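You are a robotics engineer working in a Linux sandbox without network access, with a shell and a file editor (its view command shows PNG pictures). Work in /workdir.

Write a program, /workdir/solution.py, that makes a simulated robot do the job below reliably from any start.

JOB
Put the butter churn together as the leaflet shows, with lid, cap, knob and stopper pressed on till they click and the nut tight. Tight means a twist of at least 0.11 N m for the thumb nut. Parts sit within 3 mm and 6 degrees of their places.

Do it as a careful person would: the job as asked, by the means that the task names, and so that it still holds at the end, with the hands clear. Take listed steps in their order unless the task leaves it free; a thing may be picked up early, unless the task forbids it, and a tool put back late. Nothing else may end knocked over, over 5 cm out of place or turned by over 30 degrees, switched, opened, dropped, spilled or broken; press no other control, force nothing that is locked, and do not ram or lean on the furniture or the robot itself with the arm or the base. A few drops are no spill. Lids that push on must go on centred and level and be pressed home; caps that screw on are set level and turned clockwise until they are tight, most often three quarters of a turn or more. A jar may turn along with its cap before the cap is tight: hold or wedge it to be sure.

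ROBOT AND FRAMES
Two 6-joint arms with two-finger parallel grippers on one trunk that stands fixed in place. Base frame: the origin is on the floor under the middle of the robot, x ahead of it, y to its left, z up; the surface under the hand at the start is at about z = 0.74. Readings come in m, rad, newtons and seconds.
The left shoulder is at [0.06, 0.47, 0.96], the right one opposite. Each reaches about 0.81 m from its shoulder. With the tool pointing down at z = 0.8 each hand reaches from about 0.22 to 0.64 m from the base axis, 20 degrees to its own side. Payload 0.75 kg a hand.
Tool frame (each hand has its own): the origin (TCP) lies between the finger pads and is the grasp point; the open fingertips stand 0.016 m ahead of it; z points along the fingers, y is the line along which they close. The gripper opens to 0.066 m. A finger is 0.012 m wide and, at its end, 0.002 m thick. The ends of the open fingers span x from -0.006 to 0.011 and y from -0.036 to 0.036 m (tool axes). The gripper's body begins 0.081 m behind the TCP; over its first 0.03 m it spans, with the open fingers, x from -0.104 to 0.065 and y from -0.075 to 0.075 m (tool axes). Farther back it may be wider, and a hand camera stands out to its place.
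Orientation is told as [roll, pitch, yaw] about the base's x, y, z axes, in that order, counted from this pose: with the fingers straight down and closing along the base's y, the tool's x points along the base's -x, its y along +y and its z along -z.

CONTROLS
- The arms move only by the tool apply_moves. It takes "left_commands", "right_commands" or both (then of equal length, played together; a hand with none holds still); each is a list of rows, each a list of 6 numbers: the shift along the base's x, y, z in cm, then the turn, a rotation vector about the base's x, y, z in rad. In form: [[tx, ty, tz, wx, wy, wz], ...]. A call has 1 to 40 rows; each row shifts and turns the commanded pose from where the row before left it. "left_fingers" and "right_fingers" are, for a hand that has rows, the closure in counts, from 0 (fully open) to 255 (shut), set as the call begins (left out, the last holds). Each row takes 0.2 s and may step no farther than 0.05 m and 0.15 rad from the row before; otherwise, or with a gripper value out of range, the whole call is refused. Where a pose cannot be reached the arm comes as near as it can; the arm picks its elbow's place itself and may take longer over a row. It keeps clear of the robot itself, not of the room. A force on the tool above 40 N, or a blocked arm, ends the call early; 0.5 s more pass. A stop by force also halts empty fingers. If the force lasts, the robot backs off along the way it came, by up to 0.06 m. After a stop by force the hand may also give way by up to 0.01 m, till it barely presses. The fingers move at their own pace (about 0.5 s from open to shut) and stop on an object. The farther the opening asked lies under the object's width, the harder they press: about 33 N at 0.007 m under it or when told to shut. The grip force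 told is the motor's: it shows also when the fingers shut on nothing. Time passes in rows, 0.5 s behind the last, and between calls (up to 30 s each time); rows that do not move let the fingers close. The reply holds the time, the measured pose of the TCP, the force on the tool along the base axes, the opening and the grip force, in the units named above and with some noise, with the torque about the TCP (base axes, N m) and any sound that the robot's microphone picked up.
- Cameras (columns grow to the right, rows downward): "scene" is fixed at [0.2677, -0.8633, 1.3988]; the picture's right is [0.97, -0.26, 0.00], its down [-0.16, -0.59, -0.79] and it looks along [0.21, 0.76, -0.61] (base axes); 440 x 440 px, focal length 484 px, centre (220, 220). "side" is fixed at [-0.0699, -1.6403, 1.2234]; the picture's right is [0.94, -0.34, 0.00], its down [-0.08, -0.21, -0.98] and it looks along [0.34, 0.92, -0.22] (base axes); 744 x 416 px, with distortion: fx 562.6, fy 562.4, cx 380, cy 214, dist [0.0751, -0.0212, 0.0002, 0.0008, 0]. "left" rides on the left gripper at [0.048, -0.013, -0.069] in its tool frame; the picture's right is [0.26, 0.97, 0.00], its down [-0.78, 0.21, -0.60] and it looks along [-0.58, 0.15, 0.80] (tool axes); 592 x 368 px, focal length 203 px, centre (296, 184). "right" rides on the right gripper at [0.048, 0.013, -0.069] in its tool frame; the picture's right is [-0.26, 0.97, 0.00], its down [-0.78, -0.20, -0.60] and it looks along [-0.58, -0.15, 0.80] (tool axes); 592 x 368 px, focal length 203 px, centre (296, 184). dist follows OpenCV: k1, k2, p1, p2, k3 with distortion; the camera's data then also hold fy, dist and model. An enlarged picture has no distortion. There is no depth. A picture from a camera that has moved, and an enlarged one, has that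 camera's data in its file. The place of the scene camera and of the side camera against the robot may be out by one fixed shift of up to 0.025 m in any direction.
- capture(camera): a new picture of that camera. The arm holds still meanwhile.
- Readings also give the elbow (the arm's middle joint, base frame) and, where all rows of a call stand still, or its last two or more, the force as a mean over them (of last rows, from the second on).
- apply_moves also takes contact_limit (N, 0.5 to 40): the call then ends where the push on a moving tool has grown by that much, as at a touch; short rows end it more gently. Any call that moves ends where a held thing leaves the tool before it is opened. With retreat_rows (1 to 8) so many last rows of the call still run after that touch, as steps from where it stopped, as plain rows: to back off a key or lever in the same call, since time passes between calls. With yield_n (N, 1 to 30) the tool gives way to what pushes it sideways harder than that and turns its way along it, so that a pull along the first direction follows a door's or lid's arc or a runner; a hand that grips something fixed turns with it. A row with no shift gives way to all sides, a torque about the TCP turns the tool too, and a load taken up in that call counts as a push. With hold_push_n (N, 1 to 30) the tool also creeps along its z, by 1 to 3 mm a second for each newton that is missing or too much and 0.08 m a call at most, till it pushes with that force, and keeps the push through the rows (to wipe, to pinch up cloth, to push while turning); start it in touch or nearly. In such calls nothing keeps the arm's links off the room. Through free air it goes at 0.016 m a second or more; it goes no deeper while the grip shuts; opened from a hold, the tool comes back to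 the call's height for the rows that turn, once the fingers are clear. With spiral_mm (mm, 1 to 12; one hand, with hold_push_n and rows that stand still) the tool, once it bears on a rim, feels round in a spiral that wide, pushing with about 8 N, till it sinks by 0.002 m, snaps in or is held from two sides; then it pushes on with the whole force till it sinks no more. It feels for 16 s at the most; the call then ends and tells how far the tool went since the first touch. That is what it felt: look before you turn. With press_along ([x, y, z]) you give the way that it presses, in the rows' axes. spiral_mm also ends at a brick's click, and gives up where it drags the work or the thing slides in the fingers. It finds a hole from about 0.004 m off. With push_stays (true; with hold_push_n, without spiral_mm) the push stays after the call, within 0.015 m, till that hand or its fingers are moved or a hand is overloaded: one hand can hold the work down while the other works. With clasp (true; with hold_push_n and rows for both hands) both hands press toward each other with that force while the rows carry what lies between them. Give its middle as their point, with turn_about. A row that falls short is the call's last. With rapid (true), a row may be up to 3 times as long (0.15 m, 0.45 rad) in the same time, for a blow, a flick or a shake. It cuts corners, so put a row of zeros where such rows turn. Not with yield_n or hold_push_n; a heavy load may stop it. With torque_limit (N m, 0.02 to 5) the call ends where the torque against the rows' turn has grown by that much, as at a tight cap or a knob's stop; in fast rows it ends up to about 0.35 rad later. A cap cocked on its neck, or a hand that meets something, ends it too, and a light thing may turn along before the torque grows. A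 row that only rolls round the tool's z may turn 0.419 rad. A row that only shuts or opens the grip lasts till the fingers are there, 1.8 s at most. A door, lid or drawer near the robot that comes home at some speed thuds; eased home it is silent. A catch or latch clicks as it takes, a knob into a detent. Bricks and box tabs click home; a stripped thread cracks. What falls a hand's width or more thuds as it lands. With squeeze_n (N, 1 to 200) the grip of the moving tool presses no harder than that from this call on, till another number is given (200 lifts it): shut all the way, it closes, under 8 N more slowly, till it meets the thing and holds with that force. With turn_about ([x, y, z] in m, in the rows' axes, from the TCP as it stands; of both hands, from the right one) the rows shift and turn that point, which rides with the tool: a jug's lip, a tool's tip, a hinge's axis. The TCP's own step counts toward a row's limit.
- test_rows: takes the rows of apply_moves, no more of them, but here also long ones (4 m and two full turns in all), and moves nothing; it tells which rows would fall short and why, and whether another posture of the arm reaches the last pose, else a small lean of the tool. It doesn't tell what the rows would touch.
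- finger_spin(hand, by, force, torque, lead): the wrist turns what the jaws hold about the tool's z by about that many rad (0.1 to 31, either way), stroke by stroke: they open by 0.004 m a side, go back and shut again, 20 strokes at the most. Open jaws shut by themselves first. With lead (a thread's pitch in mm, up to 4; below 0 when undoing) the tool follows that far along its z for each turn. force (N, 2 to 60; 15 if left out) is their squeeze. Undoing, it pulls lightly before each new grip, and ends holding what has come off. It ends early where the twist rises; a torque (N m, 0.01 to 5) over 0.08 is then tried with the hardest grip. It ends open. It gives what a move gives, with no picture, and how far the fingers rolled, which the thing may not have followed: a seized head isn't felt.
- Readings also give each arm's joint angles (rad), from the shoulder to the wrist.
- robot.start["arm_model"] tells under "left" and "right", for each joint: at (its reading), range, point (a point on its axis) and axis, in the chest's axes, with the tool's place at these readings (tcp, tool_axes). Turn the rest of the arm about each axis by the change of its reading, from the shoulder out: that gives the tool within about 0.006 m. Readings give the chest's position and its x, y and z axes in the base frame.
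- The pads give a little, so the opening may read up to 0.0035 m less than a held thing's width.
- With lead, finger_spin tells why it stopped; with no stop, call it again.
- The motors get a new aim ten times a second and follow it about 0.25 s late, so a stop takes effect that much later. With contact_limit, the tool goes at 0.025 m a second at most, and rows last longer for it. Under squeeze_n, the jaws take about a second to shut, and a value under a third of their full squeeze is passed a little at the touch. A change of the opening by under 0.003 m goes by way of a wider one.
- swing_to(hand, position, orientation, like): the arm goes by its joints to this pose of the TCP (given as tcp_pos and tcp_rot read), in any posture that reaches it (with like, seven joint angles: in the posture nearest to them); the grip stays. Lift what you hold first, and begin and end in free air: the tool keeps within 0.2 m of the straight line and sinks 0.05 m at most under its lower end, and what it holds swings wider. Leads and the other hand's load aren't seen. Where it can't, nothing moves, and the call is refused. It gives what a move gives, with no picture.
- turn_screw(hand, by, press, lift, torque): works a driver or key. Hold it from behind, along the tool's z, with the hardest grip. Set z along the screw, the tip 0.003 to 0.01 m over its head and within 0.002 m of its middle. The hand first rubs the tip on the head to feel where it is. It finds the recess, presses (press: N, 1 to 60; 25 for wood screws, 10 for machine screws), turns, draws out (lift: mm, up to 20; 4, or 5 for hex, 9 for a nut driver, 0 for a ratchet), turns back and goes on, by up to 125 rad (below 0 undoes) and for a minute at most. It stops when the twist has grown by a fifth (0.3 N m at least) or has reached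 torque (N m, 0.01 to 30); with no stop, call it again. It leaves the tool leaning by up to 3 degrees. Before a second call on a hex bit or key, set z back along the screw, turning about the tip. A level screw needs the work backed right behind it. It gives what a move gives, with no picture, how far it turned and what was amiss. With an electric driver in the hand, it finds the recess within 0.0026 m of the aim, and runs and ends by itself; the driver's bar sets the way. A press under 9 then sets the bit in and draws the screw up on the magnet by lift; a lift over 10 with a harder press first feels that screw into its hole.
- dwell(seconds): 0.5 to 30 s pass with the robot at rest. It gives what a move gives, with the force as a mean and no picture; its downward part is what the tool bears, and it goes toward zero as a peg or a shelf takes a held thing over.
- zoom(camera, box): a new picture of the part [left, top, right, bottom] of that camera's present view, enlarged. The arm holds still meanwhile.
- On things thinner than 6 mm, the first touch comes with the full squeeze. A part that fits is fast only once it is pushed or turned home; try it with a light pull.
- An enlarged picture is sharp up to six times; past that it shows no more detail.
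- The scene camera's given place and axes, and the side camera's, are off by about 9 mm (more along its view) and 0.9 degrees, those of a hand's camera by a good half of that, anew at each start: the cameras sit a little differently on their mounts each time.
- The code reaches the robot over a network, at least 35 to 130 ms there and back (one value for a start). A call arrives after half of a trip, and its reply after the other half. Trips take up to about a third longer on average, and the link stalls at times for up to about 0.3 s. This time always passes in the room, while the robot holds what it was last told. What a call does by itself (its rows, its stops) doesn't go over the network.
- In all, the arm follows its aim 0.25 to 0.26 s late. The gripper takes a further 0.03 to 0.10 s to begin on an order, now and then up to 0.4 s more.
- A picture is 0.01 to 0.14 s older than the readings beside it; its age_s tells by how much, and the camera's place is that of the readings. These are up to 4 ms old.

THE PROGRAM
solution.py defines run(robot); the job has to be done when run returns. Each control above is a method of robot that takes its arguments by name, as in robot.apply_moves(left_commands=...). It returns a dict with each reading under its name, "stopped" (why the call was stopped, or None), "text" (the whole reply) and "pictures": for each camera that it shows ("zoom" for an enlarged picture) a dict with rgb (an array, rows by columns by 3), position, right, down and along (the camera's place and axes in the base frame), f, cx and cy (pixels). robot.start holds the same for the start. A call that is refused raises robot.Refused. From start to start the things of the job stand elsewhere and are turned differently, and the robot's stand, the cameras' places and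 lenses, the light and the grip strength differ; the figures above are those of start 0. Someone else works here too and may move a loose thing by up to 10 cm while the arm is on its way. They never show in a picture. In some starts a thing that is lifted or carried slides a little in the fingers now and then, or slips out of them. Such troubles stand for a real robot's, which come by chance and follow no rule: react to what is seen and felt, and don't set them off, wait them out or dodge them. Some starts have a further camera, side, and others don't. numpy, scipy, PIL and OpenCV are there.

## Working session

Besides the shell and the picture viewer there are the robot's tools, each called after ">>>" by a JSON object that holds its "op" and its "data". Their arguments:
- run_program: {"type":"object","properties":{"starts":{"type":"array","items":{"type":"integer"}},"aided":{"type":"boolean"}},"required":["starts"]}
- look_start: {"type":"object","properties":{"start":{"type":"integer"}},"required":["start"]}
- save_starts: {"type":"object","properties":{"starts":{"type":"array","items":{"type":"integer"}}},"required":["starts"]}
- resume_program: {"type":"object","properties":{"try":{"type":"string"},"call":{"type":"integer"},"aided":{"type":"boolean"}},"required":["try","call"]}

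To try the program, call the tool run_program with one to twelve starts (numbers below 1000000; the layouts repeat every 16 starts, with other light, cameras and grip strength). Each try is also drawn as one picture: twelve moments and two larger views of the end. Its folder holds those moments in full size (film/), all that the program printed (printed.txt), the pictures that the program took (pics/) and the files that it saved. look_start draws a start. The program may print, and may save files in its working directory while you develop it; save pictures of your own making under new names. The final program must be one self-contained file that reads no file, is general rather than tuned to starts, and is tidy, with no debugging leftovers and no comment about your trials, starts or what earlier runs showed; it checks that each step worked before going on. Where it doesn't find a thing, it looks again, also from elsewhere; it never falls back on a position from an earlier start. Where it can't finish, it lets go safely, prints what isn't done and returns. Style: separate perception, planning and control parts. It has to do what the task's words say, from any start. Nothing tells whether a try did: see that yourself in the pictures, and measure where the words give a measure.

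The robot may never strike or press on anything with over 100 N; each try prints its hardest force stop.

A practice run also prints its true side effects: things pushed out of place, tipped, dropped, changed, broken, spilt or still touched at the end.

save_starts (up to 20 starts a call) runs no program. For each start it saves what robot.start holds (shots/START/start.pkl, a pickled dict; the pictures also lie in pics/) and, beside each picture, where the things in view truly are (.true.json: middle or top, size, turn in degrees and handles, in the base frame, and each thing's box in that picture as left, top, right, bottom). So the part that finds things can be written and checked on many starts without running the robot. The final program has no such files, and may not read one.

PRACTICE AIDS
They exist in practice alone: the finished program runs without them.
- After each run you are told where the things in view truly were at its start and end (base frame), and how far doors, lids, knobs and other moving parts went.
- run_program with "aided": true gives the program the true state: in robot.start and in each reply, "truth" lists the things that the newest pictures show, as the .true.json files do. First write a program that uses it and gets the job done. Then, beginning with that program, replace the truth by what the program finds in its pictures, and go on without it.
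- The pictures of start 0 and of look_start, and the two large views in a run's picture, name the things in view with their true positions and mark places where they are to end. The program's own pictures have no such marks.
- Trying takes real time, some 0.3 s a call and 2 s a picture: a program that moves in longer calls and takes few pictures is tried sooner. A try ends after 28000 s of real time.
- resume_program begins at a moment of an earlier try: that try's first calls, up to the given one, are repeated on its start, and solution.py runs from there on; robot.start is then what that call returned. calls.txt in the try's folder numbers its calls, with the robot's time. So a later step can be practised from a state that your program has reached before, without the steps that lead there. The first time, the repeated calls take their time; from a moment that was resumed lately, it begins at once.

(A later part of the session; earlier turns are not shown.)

```bash
cd /workdir; cat src/c2_search.py src/c3_eye.py
```

```text
# The merit from which a fit counts as the part, and that from which no other stance or place is tried.
FOUND, LIKELY, SURE = 0.27, 0.42, 0.55

# Hue in degrees, its tolerance, and the least and greatest saturation of each coloured material.
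HUES = {"red": (0, 14, 0.36, 1.0), "blue": (213, 22, 0.42, 1.0), "green": (122, 40, 0.2, 1.0),
        "wood": (28, 10, 0.33, 0.78), "brass": (42, 13, 0.62, 1.0), "ivory": (36, 22, 0.10, 0.36)}


def ramp(values, low, high):
    return np.clip((values - low) / (high - low), 0, 1)


def material_maps(rgb):
    """For each material, how well each pixel's colour suits it."""
    hue, saturation, value = cv2.split(cv2.cvtColor(rgb.astype(np.float32) / 255, cv2.COLOR_RGB2HSV))
    maps = {name: ramp(np.abs(wrap(hue - middle, 360)), 1.5 * width, 0.7 * width) * ramp(value, 0.06, 0.14)
            * ramp(saturation, low - 0.06, low + 0.04) * ramp(saturation, high + 0.1, high)
            for name, (middle, width, low, high) in HUES.items()}
    maps["ivory"] = np.maximum(maps["ivory"], 0.75 * ramp(saturation, 0.25, 0.15)) * ramp(value, 0.25, 0.45)
    maps["black"] = ramp(value, 0.36, 0.2) * ramp(saturation * value, 0.12, 0.05)
    maps["steel"] = ramp(saturation, 0.35, 0.2) * ramp(value, 0.12, 0.25)
    return np.array([maps[name] for name in MATERIALS])


def direction_maps(view):
    """For each of eight directions, how clear an edge with that normal lies near each pixel."""
    across, down = (cv2.Sobel(view.blurred(0.7), cv2.CV_32F, *order) / 4 for order in ((1, 0), (0, 1)))
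    xx, yy, xy = (np.mean(a * b, axis=2) for a, b in ((across, across), (down, down), (across, down)))
    power, angle = np.hypot(xx - yy, 2 * xy), np.arctan2(2 * xy, xx - yy) / 2
    clear = power / (power + max(0.05, 2.5 * np.sqrt(np.median(power))) ** 2)
    maps = [(clear * np.cos(angle - k * np.pi / 8) ** 12).astype(np.float32) for k in range(8)]
    return np.array([0.5 * m + 0.5 * cv2.dilate(m, np.ones((3, 3))) for m in maps])


def aimed(view, point, scale, half):
    """The view turned toward a point, at so many pixels per metre there and so many to each side."""
    rotation = turn_onto(view.camera[:3, 2], point - view.eye) @ view.camera[:3, :3]
    f = scale * norm(point - view.eye)
    source, target = (np.array([[a, 0, c[0]], [0, a, c[1]], [0, 0, 1]])
                      for a, c in ((view.f, view.centre), (f, (half, half))))
    warp = source @ view.camera[:3, :3].T @ rotation @ np.linalg.inv(target)
    smooth = cv2.GaussianBlur(view.rgb, (0, 0), max(0.3, 0.4 * view.scale(point) / scale))
    rgb = cv2.warpPerspective(smooth, warp, (2 * half + 1,) * 2, flags=cv2.INTER_LINEAR | cv2.WARP_INVERSE_MAP,
                              borderMode=cv2.BORDER_REPLICATE)
    return View({"rgb": rgb, "f": f, "cx": half + 0.5, "cy": half + 0.5}, pose(view.eye, rotation))


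def slide(shape, guesses, view, radius, grain):
    """Slides each guessed pose across the view; gives (score, pose) at its best place, best first."""
    outlines = []
    for guess in guesses:
        points, _, _ = view.edges(shape, guess)
        outlines.append(carry(guess, points))
    shown = np.vstack(outlines)
    if len(shown) < 8:
        return []
    middle = (shown.min(axis=0) + shown.max(axis=0)) / 2
    scale = min(1 / grain, view.scale(middle))
    travel = int(radius * scale) + 1
    size = int(np.linalg.norm(shown - middle, axis=1).max() * scale * 1.3) + 2
    local = aimed(view, middle, scale, travel + size)
    local.screens = view.screens
    maps = np.concatenate([direction_maps(local), material_maps(local.rgb)])
    windows = np.lib.stride_tricks.sliding_window_view(maps, (2 * travel + 1,) * 2, axis=(1, 2))
    offsets = np.hypot(*np.mgrid[-travel:travel + 1, -travel:travel + 1]) / travel
    results = []
    for guess in guesses:
        _, pixels, normals = local.edges(shape, guess)
        spots, materials = shape.patches(carry(inverse(guess), view.eye))
        seen = local.shows(carry(guess, spots))
        directions = np.round(np.arctan2(normals[:, 1], normals[:, 0]) * 8 / np.pi).astype(int) % 8
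        scores = -0.05 * offsets ** 2
        for weight, layers, places in ((0.7, directions, pixels),
                                       (0.3, 8 + materials[seen], local.project(carry(guess, spots[seen])))):
            some = np.random.default_rng(0).permutation(len(layers))[:300]
            if len(some):
                columns, rows = np.clip(np.round(places[some]).astype(int) - travel, 0, 2 * size).T
                scores = scores + weight * windows[layers[some], rows, columns].mean(axis=0)
        row, column = np.unravel_index(np.argmax(scores), scores.shape)
        ray = local.ray(local.centre + (column - travel, row - travel))
        results.append((scores[row, column], turned_about(guess, turn_onto(middle - view.eye, ray), view.eye)))
    return sorted(results, key=lambda result: -result[0])


class Survey:
    """A view spread out on a level, in which the patches that may be parts are picked out."""

    STEP = 2 * MM

    def __init__(self, view, middle, radius):
        offsets = np.arange(-radius, radius, self.STEP)
        self.view = view
        self.points = np.dstack([*np.meshgrid(middle[0] + offsets, middle[1] + offsets),
                                 np.full((len(offsets),) * 2, middle[2])])
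        self.free = view.shows(self.points.reshape(-1, 3)).reshape(self.points.shape[:2])
        smooth = cv2.GaussianBlur(view.rgb, (0, 0), max(0.4, 0.3 * view.scale(middle) * self.STEP))
        rgb = cv2.remap(smooth, view.project(self.points).astype(np.float32), None, cv2.INTER_LINEAR,
                        borderMode=cv2.BORDER_REPLICATE)
        self.materials = dict(zip(MATERIALS, material_maps(rgb)))
        self.tones, ground = (np.log(image + np.float32(20)) for image in (rgb, cv2.medianBlur(rgb, 35)))
        self.contrast = ramp(np.abs(self.tones - ground).max(axis=2), 0.04, 0.2)
        self.inside = ndimage.binary_erosion(self.free, iterations=2)

    def blobs(self, material, radius):
        """How much more of a material there is at each place than round it."""
        suits = self.materials[material]
        if material in ("ivory", "steel"):
            suits = 0.3 * (1 - self.materials["green"]) + 0.7 * np.maximum(suits, 0.6 * self.materials["steel"])
            suits = suits * self.contrast
        inner, outer = (cv2.GaussianBlur((suits * self.inside).astype(np.float32), (0, 0), share * radius / self.STEP,
                                         borderType=cv2.BORDER_CONSTANT) for share in (0.6, 1.3))
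        return inner - outer

    def rings(self, radii):
        """How well edges follow circles of these radii round each place."""
        across, down = (cv2.Sobel(self.tones.mean(axis=2), cv2.CV_32F, *order) / 4 for order in ((1, 0), (0, 1)))
        edges = (across + 1j * down) ** 2
        edges *= self.inside / (np.abs(edges) + 0.05 ** 2)
        reach = int(max(radii) / self.STEP) + 4
        offsets = np.add.outer(1j * np.arange(-reach, reach + 1), np.arange(-reach, reach + 1))
        kernel = sum(np.exp(-0.5 * (np.abs(offsets) - radius / self.STEP) ** 2) for radius in radii)
        return signal.fftconvolve(edges, kernel / kernel.sum() * np.exp(-2j * np.angle(offsets)), "same").real

    def patches(self, part):
        """The places where the part's mark may be, as (strength, point). The glass shows by the rings of its foot."""
        strength = self.rings(JAR_RINGS * MM) if part is JAR else self.blobs(part.material, part.mark[1])
        peaks = (strength > 0.07) & (strength == ndimage.maximum_filter(strength, int(3 * part.mark[1] / self.STEP)))
        level = self.points[0, 0, 2] + part.mark[0] - 0.01
        return [(float(value), self.view.on_level(self.view.project(point), level))
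                for value, point in zip(strength[peaks], self.points[peaks])]

    def boards(self):
        """Places on the green boards, a centimetre apart."""
        green = ndimage.binary_opening((self.materials["green"] > 0.5) & self.free, iterations=8)
        return self.points[::5, ::5, :2][green[::5, ::5]]

    def share(self, material, points):
        """How much of the ground at the points is of a material."""
        cells = np.round((np.asarray(points)[:, :2] - self.points[0, 0, :2]) / self.STEP).astype(int)
        columns, rows = np.clip(cells, 0, len(self.free) - 1).T
        free = self.free[rows, columns]
        return float(self.materials[material][rows, columns][free].mean()) if free.any() else 0.0


def standing_poses(part, point):
    """The part upright, turned every way, with its mark at a point."""
    return [spun(angle, point - Z * part.mark[0]) for angle in np.arange(0, part.period or DEG, 10 * DEG)]


def spun_poses(part, frame, most=7.5 * DEG):
    """The part turned either way, by so much at most."""
    most, step = min(most, part.period / 2), (2.5 if most < 10 * DEG else 5) * DEG
    return [frame @ spun(k * step) for k in sorted(range(-round(most / step), round(most / step) + 1), key=abs)]


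def leaning_poses(part, frame, angles, count=6):
    """The part tipped about its mark by these angles (degrees) in all directions."""
    pivot = carry(frame, Z * part.mark[0])
    return [turned_about(frame, turn(way * angle * DEG), pivot) for angle in angles for way in circle(count)]


def fallen_poses(part, point, tilt):
    """The part on its side, with its mark over a point that was found for it standing."""
    spins = np.arange(0, part.period or DEG, 45 * DEG)
    poses = [frame for spin in spins
             for frame in leaning_poses(part, spun(spin, point - Z * part.mark[0]), [tilt], 24)]
    return [shifted(frame, Z * (point[2] - part.mark[0] - part.lowest(frame))) for frame in poses]


def colour_share(shape, frame, view):
    """How well the picture's colours agree with the shape's materials."""
    spots, materials = shape.patches(carry(inverse(frame), view.eye))
    spots = carry(frame, spots)
    seen = view.shows(spots)
    if not seen.any():
        return 0.5
    pixels = view.project(spots[seen]).astype(np.float32)[None]
    colours = cv2.remap(cv2.blur(view.rgb, (3, 3)), pixels, None, cv2.INTER_LINEAR)
    return float(material_maps(colours)[materials[seen], 0, np.arange(seen.sum())].mean())


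def best_fit(shape, guesses, view, radius, freedom, depths=(0,), keep=4):
    """Searches a view round the guesses, nearer and farther too, and fits the likeliest."""
    size = float(np.ptp(shape.creases[:, :3], axis=0).max())
    grain = float(np.clip(size / 50, 0.4 * MM, 1.3 * MM))
    middle = shape.creases[:, :3].mean(axis=0)
    guesses = [shifted(guess, unit(carry(guess, middle) - view.eye) * depth) for guess in guesses for depth in depths]
    if size > 0.11 and radius > 0.007:
        guesses += [shifted(guesses[len(depths) // 2], way * share * radius) for share in (0.4, 0.8) for way in circle(8)]
    best = Fit(guesses[0])
    for _, guess in slide(shape, guesses, view, radius, grain)[:keep]:
        fit = fit_pose(shape, guess, [view], max(3.5 * grain, 2 * MM), freedom)
        fit.colour = colour_share(shape, fit.frame, view)
        if fit.merit > best.merit:
            best = fit
    if size > 0.07 and freedom[1] > 0.03:
        best = rocked(shape, best, view, freedom)
    best.shown = best.count / max(len(shape.outline(carry(inverse(best.frame), view.eye))[0]), 1)
    return best


def rocked(shape, fit, view, freedom):
    """A tall or wide thing can fit at its foot and miss at its top: tries it leaning each way."""
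    for lap in range(3):
        start = fit
        for way in circle(6) @ turn(Z * lap):
            other = fit_pose(shape, start.frame @ pose(rotation=turn(way * 2 * DEG)), [view], 3 * MM, freedom)
            if other.score > fit.score + 0.01 and other.count > 0.8 * fit.count:
                fit = other
        if fit is start:
            break
    fit.colour = colour_share(shape, fit.frame, view)
    return fit


def any_stance(part, fit, guess, measure):
    """Where a part does not fit upright, tries whether it leans on an edge or has fallen over."""
    if fit.merit >= SURE or part in (JAR, LID):
        return fit
    frame = fit.frame if fit.merit > 0.2 else guess
    point = carry(frame, Z * part.mark[0])
    stances = [leaning_poses(part, spun(heading(frame[:3, 0]), point - Z * part.mark[0]), (14, 28))]
    stances += [fallen_poses(part, np.r_[point[:2], part.mark[0] + part.lowest(frame)], tilt) for tilt in part.lies]
    for other in map(measure, stances):
        if other.merit > fit.merit + 0.04:
            fit = other
    return fit


def discounted(part, fit, level=GROUND):
    """Marks down a fit that is mostly hidden, or far off the level on which the part must rest."""
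    fit.score *= ramp(fit.shown, 0.2, 0.65) * ramp(abs(part.lowest(fit.frame) - level), 0.045, 0.025)
    return fit


def settled(part, fit, level=GROUND):
    fit.frame = shifted(fit.frame, Z * (level - part.lowest(fit.frame)))
    return fit


def search(part, surveys, known, mistaken, level=GROUND):
    """The best fit of a part in the surveys, away from the known parts and from places that have proved wrong."""
    known = {other: frame for other, frame in known.items() if other is not part}
    radius = 0.012 + 0.1 * part.size

    def measure(view, poses):
        view = copy.copy(view)
        view.screens = view.screens + [(other.shape, frame) for other, frame in known.items()
                                       if norm((frame[:3, 3] - poses[0][:3, 3])[:2]) < other.size + part.size]
        fit = best_fit(part.shape, poses, view, radius, (20 * MM, 0.2, 0.3))
        return settled(part, discounted(part, fit, level), level)

    def is_free(view, point):
        hidden = (other.shape.hides(carry(inverse(frame), [point - Z * 0.01]), carry(inverse(frame), view.eye))[0]
                  for other, frame in known.items() if other is not JAR)
        return point[0] < FARTHEST and not any(hidden) and all(norm((point - wrong)[:2]) > 0.03 for wrong in mistaken)

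    spots = sorted(((strength, survey.view, point) for survey in surveys for strength, point in survey.patches(part)
                    if is_free(survey.view, point)), key=lambda spot: -spot[0])
    tried = []
    for strength, view, point in spots[:12]:
        poses = standing_poses(part, point)
        fit = measure(view, poses)
        if fit.merit >= SURE:
            return fit
        tried.append((strength + fit.merit, view, poses[0], fit))
    best = Fit(pose())
    for _, view, guess, fit in sorted(tried, key=lambda entry: -entry[0])[:5]:
        best = max(best, any_stance(part, fit, guess, partial(measure, view)), key=lambda fit: fit.merit)
        if best.merit >= SURE:
            break
    return best


class HandCamera:
    """The camera on one hand. It measures its own place from the fingers, and the errors of the joints' readings
    from things known to stand upright, so that it can tell where the fingers truly point."""

    ERROR_RANGE, ERROR_DRIFT = np.array([[0, 1, 1, 3, 3, 3], [0, 0.2, 0.2, 0.3, 0.2, 0.1]]) * DEG

    def __init__(self, robot, arm):
        self.robot, self.arm = robot, arm
        self.blank = View(robot.start["pictures"][arm.hand])
        self.given = inverse(arm.tool) @ self.blank.camera
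        self.mount = self.given.copy()
        self.errors, self.covariance = np.zeros(6), np.diag(self.ERROR_RANGE ** 2)

    def joint_axes(self, tool):
        return self.arm.body.chain(self.arm.body.posture(tool))[0]

    def twist(self, tool):
        """The turn from the tool's pose as it is read to the true one."""
        return turn(self.errors @ self.joint_axes(tool))

    def as_read(self, hand):
        tool = hand
        for _ in range(2):
            tool = pose(hand[:3, 3], self.twist(tool).T @ hand[:3, :3])
        return tool

    @property
    def hand(self):
        tool = self.arm.tool
        return pose(tool[:3, 3], self.twist(tool) @ tool[:3, :3])

    def view(self, points=None, margin=0.0, screens=()):
        """A new picture, enlarged to the given points and a margin round them."""
        self.blank.camera = self.hand @ self.mount
        picture = take_picture(self.robot, self.arm.hand, self.blank, points, margin)
        self.arm.notice(camera_pose(picture) @ inverse(self.given))
        hand = self.hand
        view = View(picture, hand @ self.mount, [(jaws(self.arm.width), hand), *screens])
        view.hand = hand
        return view

    def locate(self, shape, guesses, radius, freedom=(10 * MM, 0.08, 0.2), depths=(0,), screens=(), keep=4):
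        """Finds a shape within a radius of the guesses, and looks closer where that pays."""
        corners = shape.creases[::5, :3]
        view = self.view(np.vstack([carry(guess, corners) for guess in guesses]), radius, screens)
        fit = best_fit(shape, guesses, view, radius, freedom, depths, keep)
        if fit.merit > 0.15 and radius > 0.25 * np.ptp(corners, axis=0).max():
            view = self.view(carry(fit.frame, corners), 3 * MM, screens)
            fit = best_fit(shape, [fit.frame], view, 3 * MM, freedom, (-2 * MM, 0, 2 * MM), 2)
        fit.hand = view.hand
        SHOW(view, shape, fit)  #dev
        return fit

    def track(self, shape, frame, screens=(), freedom=(3 * MM, 0.004, 0.003)):
        """Follows a shape whose turn is known and whose place is nearly so, even where little of it shows."""
        view = self.view(carry(frame, shape.creases[::5, :3]), 7 * MM, screens)
        fit = max((fit_pose(shape, frame, [view], search * MM, freedom) for search in (1.5, 4)), key=lambda f: f.score)
        if fit.score < 0.65:
            slid = best_fit(shape, [frame], view, 9 * MM, freedom, (-4 * MM, 0, 4 * MM))
            fit = slid if slid.score > fit.score + 0.03 and slid.count > 0.6 * fit.count else fit
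        fit.colour, fit.hand = colour_share(shape, fit.frame, view), view.hand
        SHOW(view, shape, fit)  #dev
        return fit

    def takes_in(self, points, hand):
        """Whether all the points would be in the picture with the hand in a pose."""
        self.blank.camera, self.blank.screens = hand @ self.mount, []
        return self.blank.shows(points, 10).all()

    def foresee(self, shape, frame, hand, screens=(), point=(0, 0, 0)):
        """How uncertain a point of a shape would be if it were measured with the hand in a pose."""
        self.blank.camera, self.blank.screens = hand @ self.mount, [(jaws(self.arm.width), hand), *screens]
        points, _, normals = self.blank.edges(shape, frame)
        _, rates = edge_misses(self.blank, frame, points, normals, 0.0)
        prior = np.diag(1 / np.repeat((20 * MM, 0.03, 0.1), (3, 2, 1)) ** 2)
        return Fit(frame, spread_of_pose=np.linalg.inv(rates.T @ rates + prior)).doubt(point)

    def level(self, fit, noise):
        """A Kalman step on the joints' errors, from a thing that stands upright; moves the fit to match."""
        rates, before = self.joint_axes(self.arm.tool)[:, :2].T, self.twist(self.arm.tool)
        covariance = self.covariance + np.diag(self.ERROR_DRIFT ** 2)
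        gain = covariance @ rates.T @ np.linalg.inv(rates @ covariance @ rates.T + np.eye(2) * noise ** 2)
        self.errors = self.errors + gain @ turn_vector(turn_onto(fit.frame[:3, 2], Z))[:2]
        self.covariance = covariance - gain @ rates @ covariance
        correction = self.twist(self.arm.tool) @ before.T
        fit.frame, fit.hand = (turned_about(frame, correction, fit.hand[:3, 3]) for frame in (fit.frame, fit.hand))

    def finger_views(self):
        """The fingers as they stand, wide and enlarged, in the tool's frame."""
        tips = carry(self.hand, [FINGERTIP + Y * side * self.arm.width / 2 for side in (-1, 1)])
        views = [self.view(), self.view(tips, 0.018)]
        for view in views:
            view.camera, view.screens = self.given, []
        return [(jaws(self.arm.width), view) for view in views]

    def calibrate(self, sights):
        shapes, views = map(list, zip(*sights))
        guesses = [pose(unit(FINGERTIP - self.given[:3, 3]) * depth) for depth in np.arange(-14, 15, 4) * MM]
        fit = max((fit_pose(shapes, guess, views, 3 * MM, (6 * MM, 0.01, 0.01), pose())
                   for _, guess in slide(shapes[0], guesses, views[0], 0.016, 0.5 * MM)[:3]), key=lambda f: f.score)
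        self.mount = inverse(fit.frame) @ self.given
        log('calib', self.arm.hand, round(fit.score, 2), fit.frame[:3, 3] * 1e3, turn_vector(fit.frame[:3, :3]) / DEG)  #dev
        return fit.score > 0.55


def take_picture(robot, camera, wide, points=None, margin=0.0):
    """The camera's whole picture, or the part of it that holds the points."""
    if points is not None:
        points = np.asarray(points)
        pixels = wide.project(points)
        border = (margin * (1.0 + 0.5 * np.linalg.norm(pixels - wide.centre, axis=1) / wide.f)
                  * np.array([wide.scale(point) for point in points]))[:, None]
        low, high = (np.clip(corner, 0, wide.size) for corner in
                     ((pixels - border).min(axis=0), (pixels + border).max(axis=0)))
        share = max(np.max((high - low) / wide.size), 1 / 6)
        if share < 0.85:
            half = wide.size * share / 2
            middle = np.clip((low + high) / 2, half, wide.size - half)
            box = [int(round(v)) for v in (*(middle - half), *(middle + half))]
            return robot.zoom(camera=camera, box=box)["pictures"]["zoom"]
    return robot.capture(camera=camera)["pictures"][camera]
```

```bash
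cd /workdir; for s in 2 4 9 22 6 8; do echo == $s; grep -n '=====\|  press\|HEARD\| REL \(cap\|knob\|stopper\|lid\)' runs/047_start$s/log.txt | cut -d: -f2- | cut -c1-140 | grep -v 'jar\|paddle\|gear\|wheel\|nut'; done
```

```text
== 2
[115 185s] ===== lid
[147 242s]   REL lid [-0.15 -1.28 -4.93] [267.4   7.3 864.7] tilt 0.5 yaw -179.8
[159 266s]   > apply_moves None HEARD snap
[160 268s]   press 10 [ 4.4 -9.9 18.1] [271.6   3.8 896.3]
[216 345s] ===== cap
[265 400s]   REL cap [ 0.2  0.6 -0. ] tilt 0.2 yaw -0.0
[266 402s]   > apply_moves None HEARD snap
[266 402s]   press 6 [-1.9 -6.3 10. ] [273.6   7.3 903.1]
[441 818s]   > apply_moves stopped in row 3 (right hand): the torque grew by the amount asked; the commanded pose is now the measured one HE
[461 843s] ===== knob
[515 942s]   > apply_moves None HEARD snap
[517 942s]   REL knob [-0.3 -0.1  0.5] tilt 1.1 yaw 0.5
[518 945s]   press 6 [ 3.5  6.2 16.2] [267.3 -34.8 936.8]
[524 952s] ===== stopper
[549 992s]   > apply_moves None HEARD snap
[552 993s]   REL stopper [-0.  -0.   0.7] tilt 0.0 yaw 0.1
[553 996s]   press 6 [ 5.7 12.  17.3] [301.9   3.6 904. ]
== 4
[115 169s] ===== lid
[153 228s]   REL lid [-0.63 -0.13 -3.54] [280.9 -16.3 860.3] tilt 1.0 yaw -178.6
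[166 248s]   > apply_moves None HEARD snap
[166 248s]   press 10 [ 0.2  2.8 15.1] [280.8 -19.4 891.2]
[214 313s] ===== cap
[280 396s]   > apply_moves None HEARD snap
[283 396s]   REL cap [-0.2 -0.5 -0. ] tilt 0.6 yaw 0.0
[284 398s]   press 6 [ -3.8 -11.2   9.2] [275.3   2.5 907.4]
[470 832s]   > apply_moves stopped in row 27 (right hand): the torque grew by the amount asked; the commanded pose is now the measured one H
[485 853s] ===== knob
[542 948s]   > apply_moves None HEARD snap
[545 949s]   REL knob [-0.2 -0.4  0.1] tilt 1.0 yaw 0.6
[546 952s]   press 6 [-4.  -9.8  7. ] [268.5 -43.8 938.1]
[552 958s] ===== stopper
[579 1001s]   > apply_moves None HEARD snap
[582 1003s]   REL stopper [-0.1 -0.1  0.6] tilt 0.1 yaw -0.6
[583 1006s]   press 6 [-2.6 -6.1  8. ] [304.1  -1.8 906. ]
== 9
[148 241s] ===== lid
[185 305s]   REL lid [-0.06  0.32 -4.72] [274.8   2.4 864. ] tilt 0.9 yaw -179.3
[196 323s]   > apply_moves None HEARD snap
[196 323s]   press 10 [-2.   5.1 12.1] [273.9  -0.1 895.6]
[264 420s] ===== cap
[294 461s]   > apply_moves None HEARD snap
[297 461s]   REL cap [0.3 0.5 0.2] tilt 0.0 yaw -0.3
[298 464s]   press 6 [ 1.2  0.6 12.3] [277.8   5.6 907.7]
[494 906s]   > apply_moves stopped in row 31 (right hand): the torque grew by the amount asked; the commanded pose is now the measured one H
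[509 927s] ===== knob
[537 974s]   > apply_moves None HEARD snap
[540 976s]   REL knob [0.2 0.2 0.2] tilt 0.4 yaw 0.9
[541 979s]   press 6 [ 5.4 12.4 15.2] [261.9 -34.9 937.5]
[547 986s] ===== stopper
[576 1032s]   > apply_moves None HEARD snap
[579 1034s]   REL stopper [-0.2  0.   1.1] tilt 0.3 yaw -0.1
[580 1036s]   press 6 [0.5 0.7 8.6] [299.6   4.9 906.4]
== 22
[184 298s] ===== lid
[217 351s]   REL lid [ 1.3  -0.03 -5.39] [277.7   4.4 862.3] tilt 0.5 yaw -177.7
[232 378s]   > apply_moves None HEARD snap
[232 378s]   press 10 [  3.6 -10.4  17.7] [280.3   0.4 893.5]
[270 428s] ===== cap
[303 472s]   > apply_moves None HEARD snap
[306 472s]   REL cap [ 0.7 -0.   0.1] tilt 0.2 yaw -0.4
[307 475s]   press 6 [-1.4 -1.9 10.4] [279.8   5.4 907.5]
[478 856s]   > apply_moves stopped in row 32 (right hand): the torque grew by the amount asked; the commanded pose is now the measured one H
[493 877s] ===== knob
[526 926s]   > apply_moves None HEARD snap
[528 926s]   REL knob [0.1 0.4 0.7] tilt 0.4 yaw 0.7
[529 928s]   press 6 [ 3.3  7.3 10.3] [261.  -47.3 933.1]
[535 935s] ===== stopper
[566 982s]   > apply_moves None HEARD snap
[569 984s]   REL stopper [-0.  -0.1  0.7] tilt 0.1 yaw 0.7
[570 986s]   press 6 [-3.5 -5.   8.1] [303.4  -2.8 905.1]
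[571 988s]   > apply_moves None HEARD pop
== 6
[156 249s] ===== lid
[190 300s]   REL lid [ 1.67 -0.02 -5.16] [278.2  -0.8 862.6] tilt 0.7 yaw -180.0
[207 331s]   > apply_moves None HEARD snap
[207 331s]   press 10 [-5.5 10.9 10. ] [278.1  -4.9 893.5]
[282 433s] ===== cap
[326 484s]   REL cap [ 0.5 -0.   1. ] tilt 0.3 yaw 0.3
[327 487s]   > apply_moves None HEARD snap
[327 487s]   press 6 [ 1.1  0.3 11.9] [278.8  -0.6 907.5]
[408 606s]   > apply_moves None HEARD pop
[413 611s]   > apply_moves None HEARD snap
[493 862s]   > apply_moves stopped in row 31 (right hand): the torque grew by the amount asked; the commanded pose is now the measured one H
[509 883s] ===== knob
[535 924s]   > apply_moves None HEARD snap
[537 924s]   REL knob [0.3 0.3 0.3] tilt 0.6 yaw 0.3
[538 927s]   press 6 [ 3.1  5.4 14.1] [260.5 -50.6 935.3]
[544 933s] ===== stopper
[567 971s]   > apply_moves None HEARD snap
[570 973s]   REL stopper [-0.  -0.1  0.7] tilt 0.3 yaw -0.3
[571 975s]   press 6 [ 1.4  4.1 13.8] [302.   -8.8 905.5]
[572 977s]   > apply_moves None HEARD pop
== 8
[151 248s] ===== lid
[188 304s]   REL lid [ 0.9  -0.4  -5.77] [276.1   4.1 862.9] tilt 1.0 yaw -179.5
[201 330s]   > apply_moves None HEARD snap
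[201 330s]   press 10 [ 3.  -8.8 18.8] [276.3  -1.5 894. ]
[243 386s] ===== cap
[293 437s]   REL cap [-0.1 -0.2  1.2] tilt 0.5 yaw 0.5
[294 439s]   > apply_moves None HEARD snap
[294 439s]   press 6 [ 4.9 11.  15.9] [274.9   3.3 907.3]
[491 886s]   > apply_moves stopped in row 24 (right hand): the torque grew by the amount asked; the commanded pose is now the measured one H
[511 912s] ===== knob
[571 1017s]   > apply_moves None HEARD snap
[573 1017s]   REL knob [-1.5  0.4 -1.4] tilt 0.7 yaw 0.0
[574 1019s]   press 6 [-1.   0.3 13.2] [263.6  30.6 938.2]
[580 1026s] ===== stopper
[608 1073s]   > apply_moves None HEARD snap
[611 1074s]   REL stopper [-0.2 -0.1  1.1] tilt 0.1 yaw 0.1
[612 1077s]   press 6 [ 1.7  4.  11.2] [302.   -3.8 905.3]
[613 1078s]   > apply_moves None HEARD pop
```

```bash
cd /workdir; cat tmp/off.py; cat tools.py; ls runs/048_start47 | head -80; grep -n 'gear' runs/048_start47/log.txt | head -60 | cut -c1-200
```

```text
import sys,glob,pickle,time,types
sys.path.insert(0,'/workdir')
from solution import *
import solution as S
def loadjob(path):
    S.RESUME=path; S.UNTIL=''
    st=Unpick(open(path,'rb')).load()
    r=types.SimpleNamespace(start=st['start'],Refused=KeyError)
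    return DEVJOB(Job(r),r)
if __name__=='__main__':
  for ck,part in (('runs/036_start9/ck_lid.pkl',GEAR),('runs/036_start5/ck_nut.pkl',KNOB)):
    job=loadjob(ck); fr=job.room.places[part]; print(fmt(fr),job.room.back)
    for h in job.hands:
        G=h.grips(part,fr); print(h.name,len(G),h.best_grip(part)[0])
        for c,g in G[:8]:
            way=[fr@g,fr@g@pose(-Z*.025),fr@standoff(part,g,.028)]
            op=h.opening_for(part)
            print('  ',round(c,2),round(angle_between((fr@g)[:3,2],-Z)/DEG),h.joints(fr@g),[round(job.room.clearance(carry(w,finger_points(op)),[part])*1e3) for w in way],[round(job.room.clearance(carry(w,HAND_BODY))*1e3) for w in way],round(carry(way[0],HAND_BODY)[:,2].min(),3),h.can_reach(way[-1]))
import sys, numpy as np
from PIL import Image, ImageDraw
def sheet(files, out, cols=3, scale=1.0, label=True):
    ims=[Image.open(f).convert('RGB') if isinstance(f,str) else Image.fromarray(f) for f in files]
    ims=[i.resize((int(i.width*scale),int(i.height*scale)),Image.LANCZOS) for i in ims]
    w=max(i.width for i in ims); h=max(i.height for i in ims)
    rows=(len(ims)+cols-1)//cols
    S=Image.new('RGB',(w*cols,h*rows))
    for k,i in enumerate(ims):
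        if label:
            d=ImageDraw.Draw(i); t=files[k].split('/')[-1] if isinstance(files[k],str) else str(k)
            if isinstance(files[k],str) and files[k].startswith('shots'): t=files[k].split('/')[1]+' '+t
            d.rectangle([0,0,6*len(t)+4,12],fill=(0,0,0)); d.text((2,0),t,fill=(255,255,0))
        S.paste(i,((k%cols)*w,(k//cols)*h))
    S.save(out)
if __name__=='__main__':
    sheet(sys.argv[4:], sys.argv[1], int(sys.argv[2]), float(sys.argv[3]))

def plot(panels,out,w=600,h=300,cols=3):
    import cv2
    ims=[]
    for title,ys in panels:
        im=np.full((h,w,3),255,np.uint8); ys=[np.asarray(y,float) for y in ys]; lo=min(y.min() for y in ys); hi=max(y.max() for y in ys)+1e-9
        for y,c in zip(ys,[(0,0,0),(255,0,0),(0,160,0),(0,0,255),(200,0,200),(0,180,180),(230,140,0)]):
            P=np.c_[np.linspace(5,w-5,len(y)),h-10-(y-lo)/(hi-lo)*(h-30)].astype(np.int32); cv2.polylines(im,[P],False,c,1,cv2.LINE_AA)
            for p in P: cv2.circle(im,tuple(int(v) for v in p),2,c,-1)
        cv2.putText(im,f'{title} [{lo:.2f},{hi:.2f}]',(30,14),0,.5,(0,0,0)); cv2.rectangle(im,(0,0),(w-1,h-1),(0,0,0)); ims.append(im)
    sheet(ims,out,cols,1,False)
calls.txt
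ck_cap.pkl
ck_gear.pkl
ck_jar.pkl
ck_lid.pkl
ck_nut.pkl
ck_paddle.pkl
ck_survey.pkl
ck_wheel.pkl
film
film.png
log.txt
pics
printed.txt
s022.jpg
s022.pkl
s024.jpg
s024.pkl
s026.jpg
s026.pkl
s028.jpg
s028.pkl
s030.jpg
s030.pkl
s032.jpg
s032.pkl
s034.jpg
s034.pkl
s036.jpg
s036.pkl
s038.jpg
s038.pkl
s041.jpg
s041.pkl
s043.jpg
s043.pkl
s045.jpg
s045.pkl
s047.jpg
s047.pkl
s049.jpg
s049.pkl
s051.jpg
s051.pkl
s064.jpg
s064.pkl
s066.jpg
s066.pkl
s068.jpg
s068.pkl
s071.jpg
s071.pkl
s073.jpg
s073.pkl
s085.jpg
s085.pkl
s087.jpg
s087.pkl
s089.jpg
s089.pkl
s091.jpg
s091.pkl
s093.jpg
s093.pkl
s095.jpg
s095.pkl
s097.jpg
s097.pkl
s099.jpg
s099.pkl
s101.jpg
s101.pkl
s1031.jpg
s1031.pkl
s104.jpg
s104.pkl
s1043.jpg
s1043.pkl
s106.jpg
s106.pkl
9:[55 82s] scout gear 0.19 1.00 m0.19 n208 [416.7 -88.7 748.2] tilt 18.2 yaw 13.6 err[ 2 -5  2] T31 cpu 14
10:[62 88s] closer gear 0.19 0.50 m0.14 n201 [407.1 -74.2 749.6] tilt 24.7 yaw 21.7 err[-9  9  3] T31 v6
11:[62 88s] scout gear 0.00 0.50 m0.00 n0 [0. 0. 0.] tilt 0.0 yaw 0.0 err[-415   82 -746] T31 cpu 15
12:[62 88s] scout gear 0.00 0.50 m0.00 n0 [0. 0. 0.] tilt 0.0 yaw 0.0 err[-415   82 -746] T31 cpu 15
16:[73 114s] scout gear 0.18 1.00 m0.18 n206 [403.5 -71.9 746.1] tilt 9.5 yaw 17.6 err[-12  11   0] T31 cpu 16
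17:[82 122s] closer gear 0.53 0.00 m0.27 n201 [404.2 -72.5 750. ] tilt 26.7 yaw 21.7 err[-12  11   3] T31 v10
18:[82 122s] scout gear 0.00 0.50 m0.00 n0 [0. 0. 0.] tilt 0.0 yaw 0.0 err[-415   82 -746] T31 cpu 17
19:[82 122s] scout gear 0.00 0.50 m0.00 n0 [0. 0. 0.] tilt 0.0 yaw 0.0 err[-415   82 -746] T31 cpu 17
20:[125 213s] scout gear 0.27 1.00 m0.27 n210 [412.4 -99.6 750.4] tilt 28.1 yaw 18.7 err[ -4 -16   4] T31 cpu 21
21:[131 224s] closer gear 0.19 0.50 m0.14 n201 [407.  -74.4 750.1] tilt 26.9 yaw 21.7 err[-10   9   3] T31 v14
22:[131 224s] scout gear 0.00 0.50 m0.00 n0 [0. 0. 0.] tilt 0.0 yaw 0.0 err[-415   82 -746] T31 cpu 22
23:[131 224s] scout gear 0.00 0.50 m0.00 n0 [0. 0. 0.] tilt 0.0 yaw 0.0 err[-415   82 -746] T31 cpu 22
24:[174 316s] scout gear 0.30 0.97 m0.30 n159 [418.1 -81.4 748.9] tilt 21.3 yaw 22.6 err[2 2 2] T31 cpu 25
25:[182 327s] closer gear 0.31 0.50 m0.23 n201 [402.4 -67.4 753.5] tilt 44.2 yaw 21.1 err[-12  11   6] T31 v18
26:[182 327s] scout gear 0.00 0.50 m0.00 n0 [0. 0. 0.] tilt 0.0 yaw 0.0 err[-415   82 -746] T31 cpu 26
27:[182 327s] scout gear 0.00 0.50 m0.00 n0 [0. 0. 0.] tilt 0.0 yaw 0.0 err[-415   82 -746] T31 cpu 26
28:[182 327s] SETBACK not found: gear 
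31:[182 327s]    truth gear [0.415, -0.082, 0.751] -159.0 tilt 31 [0.738, 0.764]
41:[234 397s] scout gear 0.19 1.00 m0.19 n211 [417.1 -91.6 747.8] tilt 16.4 yaw 12.2 err[ 2 -8  1] T31 cpu 29
42:[240 403s] closer gear 0.20 0.50 m0.15 n201 [407.3 -73.8 749.9] tilt 26.2 yaw 22.2 err[-9  9  3] T31 v22
43:[240 403s] scout gear 0.00 0.50 m0.00 n0 [0. 0. 0.] tilt 0.0 yaw 0.0 err[-415   82 -746] T31 cpu 30
44:[240 403s] scout gear 0.00 0.50 m0.00 n0 [0. 0. 0.] tilt 0.0 yaw 0.0 err[-415   82 -746] T31 cpu 30
45:[251 428s] scout gear 0.20 1.00 m0.20 n209 [409.2 -72.2 750.4] tilt 29.0 yaw -4.9 err[-8 11  4] T31 cpu 31
46:[261 436s] closer gear 0.46 0.18 m0.27 n201 [404.1 -72.4 749.9] tilt 26.6 yaw -40.7 err[-12  11   3] T31 v26
47:[261 436s] scout gear 0.00 0.50 m0.00 n0 [0. 0. 0.] tilt 0.0 yaw 0.0 err[-415   82 -746] T31 cpu 32
48:[261 436s] scout gear 0.00 0.50 m0.00 n0 [0. 0. 0.] tilt 0.0 yaw 0.0 err[-415   82 -746] T31 cpu 32
49:[304 528s] scout gear 0.22 0.93 m0.21 n206 [414.8 -77.6 746.6] tilt 11.4 yaw 20.5 err[-1  5  0] T31 cpu 36
50:[312 539s] closer gear 0.30 0.50 m0.23 n201 [402.1 -67.3 753.5] tilt 44.2 yaw 21.0 err[-13  11   6] T31 v30
51:[312 539s] scout gear 0.00 0.50 m0.00 n0 [0. 0. 0.] tilt 0.0 yaw 0.0 err[-415   82 -746] T31 cpu 37
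52:[312 539s] scout gear 0.00 0.50 m0.00 n0 [0. 0. 0.] tilt 0.0 yaw 0.0 err[-415   82 -746] T31 cpu 37
53:[355 632s] scout gear 0.28 0.92 m0.27 n174 [417.7 -81.3 748.4] tilt 18.9 yaw 22.2 err[1 1 2] T31 cpu 40
54:[362 642s] closer gear 0.31 0.50 m0.23 n201 [402.4 -67.  753.5] tilt 44.2 yaw 21.1 err[-12  12   6] T31 v34
55:[362 642s] scout gear 0.00 0.50 m0.00 n0 [0. 0. 0.] tilt 0.0 yaw 0.0 err[-415   82 -746] T31 cpu 41
56:[362 642s] scout gear 0.00 0.50 m0.00 n0 [0. 0. 0.] tilt 0.0 yaw 0.0 err[-415   82 -746] T31 cpu 41
57:[362 642s] SURVEY [('lid', 'err[ 1  3 -4] T0'), ('jar', 'err[ 2 -1  5] T0'), ('paddle', 'err[-1  1  4] T0'), ('wheel', 'err[-4 13 -2] T0'), ('stopper', 'err[-1 18 -3] T0'), ('knob', 'err[-9  7 -4] 
163:[472 824s] ===== gear
164:[477 838s] sight gear 0.76 1.00 n209 [414.6 -81.8 747.1] tilt 29.2 yaw -75.3 v81
165:[481 841s] sight gear 0.78 1.00 n165 [415.4 -84.3 747.2] tilt 29.4 yaw -75.4 v82
166:[483 844s] sight gear 0.81 1.00 n144 [415.8 -84.4 748. ] tilt 29.3 yaw -75.5 v83
175:[501 871s] sight gear 0.74 1.00 n209 [ 299.6 -248.7  738.7] tilt 2.1 yaw 15.6 v87
177:[505 873s] sight gear 0.75 1.00 n204 [ 303.  -250.9  739.1] tilt 0.4 yaw 17.6 v88
179:[507 876s] sight gear 0.70 0.94 n198 [ 303.6 -251.3  739.4] tilt 0.1 yaw 17.8 v89
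182:[509 878s] sight gear 0.69 0.93 n196 [ 303.7 -251.2  739.4] tilt 0.1 yaw 17.9 v90
200:[525 900s]   REL gear [-0.3 -0.8  0.9] tilt 0.5 yaw -0.4
201:[525 900s]    truth gear [0.273, -0.002, 0.883] -125.0 tilt 0 [0.878, 0.887]
203:[530 906s]   INSPECT gear 0.57 0.87 n200 [-0.  -0.2  0.4] tilt 0.9 yaw 144.1 v100
204:[530 906s]    truth gear [0.274, -0.002, 0.883] -125.0 tilt 1 [0.878, 0.888]
205:[530 906s] CHECKPOINT gear call 530 cpu 66
234:[566 947s]   INSPECT gear 0.73 0.83 n145 [-0.3 -0.4  0.1] tilt 1.0 yaw 143.7 v113
235:[566 947s]    truth gear [0.274, -0.001, 0.883] -126.0 tilt 1 [0.878, 0.888]
452:[815 1457s]    truth gear [0.267, -0.006, 0.883] 150.0 tilt 0 [0.878, 0.887]
532:[912 1616s]    truth gear [0.267, -0.006, 0.883] 150.0 tilt 0 [0.878, 0.887]
630:[1025 1791s]    truth gear [0.267, -0.006, 0.883] 150.0 tilt 0 [0.878, 0.887]
645:[1038 1809s]    truth gear [0.267, -0.006, 0.883] 150.0 tilt 0 [0.878, 0.887]
731:[1124 1939s]    truth gear [0.267, -0.006, 0.883] 151.0 tilt 0 [0.878, 0.887]
798:[1180 2026s]    truth gear [0.267, -0.005, 0.883] 151.0 tilt 0 [0.878, 0.887]
818:[1199 2060s]    truth gear [0.267, -0.005, 0.883] 151.0 tilt 0 [0.878, 0.887]
826:[1203 2071s] END ['jar', 'paddle', 'lid', 'gear', 'cap', 'wheel', 'nut'] cpu 191
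```

```bash
cd /workdir; python3 tools.py tmp/o.png 3 0.8 runs/048_start47/v00{4,5,6}.jpg runs/048_start47/v010.jpg runs/048_start47/v018.jpg runs/048_start47/v081.jpg; sed -n 1,16p runs/048_start47/log.txt | cut -c1-200; cat src/c_fit.py
```

```text
[11 16s] calib left 0.86 [  6.98   0.75 -10.82] [-0.49  0.15 -0.54]
[20 21s] calib right 0.75 [ 4.03  6.43 -7.42] [ 0.27 -0.28  0.21]
[51 72s] scout lid 0.61 0.89 m0.58 n596 [542.  467.5 744.4] tilt 0.5 yaw -117.2 err[ 1  3 -4] T0 cpu 4
[51 72s] scout jar 0.65 0.75 m0.57 n643 [623.5  50.6 745.5] tilt 1.5 yaw -0.0 err[ 2 -1  5] T0 cpu 5
[51 72s] scout paddle 0.66 0.95 m0.65 n300 [484.  102.5 744.1] tilt 1.3 yaw 92.2 err[-1  1  4] T0 cpu 5
[51 72s] scout wheel 0.47 0.82 m0.43 n583 [ 598.5 -332.6  745.1] tilt 2.8 yaw 153.5 err[-4 12 -2] T0 cpu 12
[55 82s] closer wheel 0.59 0.91 m0.56 n612 [ 598.  -332.1  745.3] tilt 3.1 yaw 153.8 err[-4 13 -2] T0 v2
[55 82s] scout stopper 0.72 0.99 m0.72 n154 [ 415.4 -361.5  744.7] tilt 5.0 yaw -0.1 err[-1 18 -3] T0 cpu 13
[55 82s] scout gear 0.19 1.00 m0.19 n208 [416.7 -88.7 748.2] tilt 18.2 yaw 13.6 err[ 2 -5  2] T31 cpu 14
[62 88s] closer gear 0.19 0.50 m0.14 n201 [407.1 -74.2 749.6] tilt 24.7 yaw 21.7 err[-9  9  3] T31 v6
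[62 88s] scout gear 0.00 0.50 m0.00 n0 [0. 0. 0.] tilt 0.0 yaw 0.0 err[-415   82 -746] T31 cpu 15
[62 88s] scout gear 0.00 0.50 m0.00 n0 [0. 0. 0.] tilt 0.0 yaw 0.0 err[-415   82 -746] T31 cpu 15
[62 88s] scout knob 0.75 0.64 m0.61 n131 [ 589.6 -157.7  744.5] tilt 2.9 yaw 0.4 err[-9  7 -4] T0 cpu 15
[62 88s] scout cap 0.73 0.60 m0.58 n123 [ 463.9 -200.8  744.8] tilt 5.4 yaw -0.1 err[-7 17 -3] T0 cpu 15
[62 88s] scout nut 0.62 1.00 m0.62 n190 [ 495.  -364.9  745.1] tilt 5.2 yaw 0.2 err[-3 10 -3] T0 cpu 15
[73 114s] scout gear 0.18 1.00 m0.18 n206 [403.5 -71.9 746.1] tilt 9.5 yaw 17.6 err[-12  11   0] T31 cpu 16
# =============================================================================
# Perception
# =============================================================================

class View:
    """A picture with the pose of its camera and the things that stand in its way."""

    def __init__(self, picture, camera=None, screens=()):
        self.rgb = picture["rgb"]
        self.f, self.centre = picture["f"], np.array([picture["cx"], picture["cy"]]) - 0.5
        self.camera = camera_pose(picture) if camera is None else camera
        self.screens = list(screens)
        self.size = np.array(self.rgb.shape[1::-1])
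        self.tones = np.log(self.rgb.astype(np.float32) + 20)
        self.blurs = {}

    @property
    def eye(self):
        return self.camera[:3, 3]

    def blurred(self, sigma):
        if sigma not in self.blurs:
            self.blurs[sigma] = cv2.GaussianBlur(self.tones, (0, 0), sigma)
        return self.blurs[sigma]

    def project(self, points):
        local = (np.asarray(points) - self.eye) @ self.camera[:3, :3]
        return self.centre + self.f * local[..., :2] / np.maximum(local[..., 2:], 1e-3)

    def ray(self, pixels):
        flat = (np.asarray(pixels, float) - self.centre) / self.f
        return unit(np.concatenate([flat, np.ones_like(flat[..., :1])], axis=-1) @ self.camera[:3, :3].T)

    def on_level(self, pixels, height):
        rays = self.ray(pixels)
        return self.eye + rays * (height - self.eye[2]) / np.minimum(rays[..., 2:], -1e-3)

    def scale(self, point):
        """Pixels per metre at a point."""
        return self.f / np.maximum((point - self.eye) @ self.camera[:3, 2], 0.02)

    def shows(self, points, margin=3):
        pixels = self.project(points)
        free = np.all((pixels > margin) & (pixels < self.size - 1 - margin), axis=1)
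        for shape, frame in self.screens:
            back = inverse(frame)
            free &= ~shape.hides(carry(back, points), carry(back, self.eye))
        return free

    def edges(self, shape, frame):
        """A shape's edge points in its own frame, their pixels and their normals in the picture."""
        points, tangents = shape.outline(carry(inverse(frame), self.eye))
        placed = carry(frame, points)
        pixels = self.project(placed)
        along = self.project(placed + tangents @ frame[:3, :3].T * 1e-4) - pixels
        keep = self.shows(placed) & (np.hypot(*along.T) > 0.15e-4 * self.scale(frame[:3, 3]))
        return points[keep], pixels[keep], unit(along[keep])[:, ::-1] * [1, -1]

    def steps(self, pixels, normals, pace, reach=9, most=4):
        """Offsets and strengths of the strongest colour steps across each edge point."""
        image = self.blurred(round(max(0.6, 0.55 * pace), 1))
        offsets = np.arange(-reach - 2, reach + 3) * pace
        across = pixels[:, None] + offsets[None, :, None] * normals[:, None]
        aside = (normals[:, ::-1] * [1, -1])[:, None] * max(pace, 1.2)
        lines = [cv2.remap(image, (across + k * aside).astype(np.float32), None, cv2.INTER_LINEAR,
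                           borderMode=cv2.BORDER_REPLICATE) for k in (-1, 0, 1)]
        mean = sum(lines) / 3
        slope = np.sqrt(np.mean((mean[:, 2:] - mean[:, :-2]) ** 2, axis=2))
        sideways = np.sqrt(np.mean((lines[2] - lines[0])[:, 2:-2] ** 2, axis=2)) * pace / max(pace, 1.2)
        left, middle, right = slope[:, :-2], slope[:, 1:-1], slope[:, 2:]
        peak = (middle > left) & (middle >= right) & (middle > 1.3 * sideways)
        faint = max(0.02, 2.5 * np.median(slope.min(axis=1) + np.quantile(slope, 0.3, axis=1)))
        strength = np.where(peak, middle ** 2 / (middle ** 2 + (1.5 * faint) ** 2), 0)
        place = offsets[2:-2] + pace * 0.5 * (left - right) / np.minimum(left - 2 * middle + right, -1e-6) * peak
        best = np.argsort(-middle * peak, axis=1)[:, :most]
        return np.take_along_axis(place, best, 1), np.take_along_axis(strength, best, 1)


def camera_pose(picture):
    axes = Rotation.from_matrix(np.array([picture["right"], picture["down"], picture["along"]]).T)
    return pose(picture["position"], axes.as_matrix())


class Fit:
    """A fitted pose, the share of the edges that were found, and the pose's uncertainty."""

    def __init__(self, frame, score=0.0, count=0, spread_of_pose=None):
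        self.frame, self.score, self.count, self.covariance = frame, score, count, spread_of_pose
        self.colour, self.shown, self.hand = 0.5, 1.0, None

    @property
    def merit(self):
        return self.score * (0.5 + 0.5 * self.colour) * min(1.0, self.count / 40)

    def doubt(self, point=(0, 0, 0)):
        """Standard deviation of a point of the thing, in its worst direction."""
        if self.covariance is None:
            return np.inf
        rates = np.hstack([np.eye(3), np.cross(np.eye(3), np.asarray(point, float)).T])
        return float(np.sqrt(np.linalg.eigvalsh(rates @ self.covariance @ rates.T)[-1]))


def fit_pose(shape, guess, views, search=2 * MM, freedom=(20 * MM, 0.3, 0.3), anchor=None):
    """Moves a shape from a guess until its edges lie on the pictures' edges.

    freedom says how far the place, the lean and the spin may differ from the anchor's.
    A thing that changes between the views has a list of shapes.
    """
    shapes = shape if isinstance(shape, list) else [shape] * len(views)
    frame, anchor = guess.copy(), guess if anchor is None else anchor
    stiffness = np.diag(1 / np.repeat(freedom, (3, 2, 1)) ** 2)
    finest = min(1 / view.scale(frame[:3, 3]) for view in views)
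    widths = [search]
    while widths[-1] > 3.5 * finest:
        widths.append(widths[-1] * 0.55)
    for width in widths + [widths[-1]]:
        matches = []
        for view, shown in zip(views, shapes):
            points, pixels, normals = view.edges(shown, frame)
            scales = view.scale(carry(frame, points))
            near = scales > 1.45 * scales.min(initial=np.inf)
            for group in (near, ~near):
                if group.sum() >= 8:
                    scale = scales[group].mean()
                    offsets, strengths = view.steps(pixels[group], normals[group], max(0.8, width * scale / 7))
                    found = np.sum(pixels[group] * normals[group], axis=1)[:, None] + offsets
                    matches.append((view, points[group], normals[group], found, strengths,
                                    max(0.7, width * scale / 4), scale))
        if not matches:
            return Fit(guess)
        linear = [(*edge_misses(view, frame, points, normals, found), strengths, sigma)
                  for view, points, normals, found, strengths, sigma, _ in matches]
        homeward = np.r_[frame[:3, :3].T @ (anchor[:3, 3] - frame[:3, 3]),
                         turn_vector(frame[:3, :3].T @ anchor[:3, :3])]
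        step = np.zeros(6)
        for ease in (1.6, 1.2, 1.0, 0.8):
            normal, pull = stiffness.copy(), stiffness @ homeward
            for misses, rates, strengths, sigma in linear:
                likely = strengths * np.exp(-0.5 * ((misses - (rates @ step)[:, None]) / (sigma * ease)) ** 2)
                weights = likely / (likely.sum(axis=1, keepdims=True) + 0.15) / (sigma * ease) ** 2
                normal += rates.T @ (rates * weights.sum(axis=1)[:, None])
                pull += rates.T @ np.sum(weights * misses, axis=1)
            step = np.linalg.solve(normal, pull)
        frame = frame @ pose(step[:3], turn(step[3:]))
    hits = []
    for view, points, normals, found, strengths, _, scale in matches:
        misses, _ = edge_misses(view, frame, points, normals, found)
        hits.append(np.max(strengths * np.exp(-0.5 * (misses / max(0.9, 0.18 * MM * scale)) ** 2), axis=1))
    hits = np.concatenate(hits)
    return Fit(frame, float(hits.mean()), len(hits), np.linalg.inv(normal))


def edge_misses(view, frame, points, normals, found):
    """Pixels from each edge point to its candidates, and how they change with the pose."""
    seen = inverse(view.camera) @ frame
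    local = carry(seen, points)
    flat = local[:, :2] / local[:, 2:]
    misses = found - np.sum((view.centre + view.f * flat) * normals, axis=1)[:, None]
    gradient = view.f / local[:, 2:] * np.c_[normals, -np.sum(normals * flat, axis=1)] @ seen[:3, :3]
    return misses, np.hstack([gradient, np.cross(points, gradient)])
```

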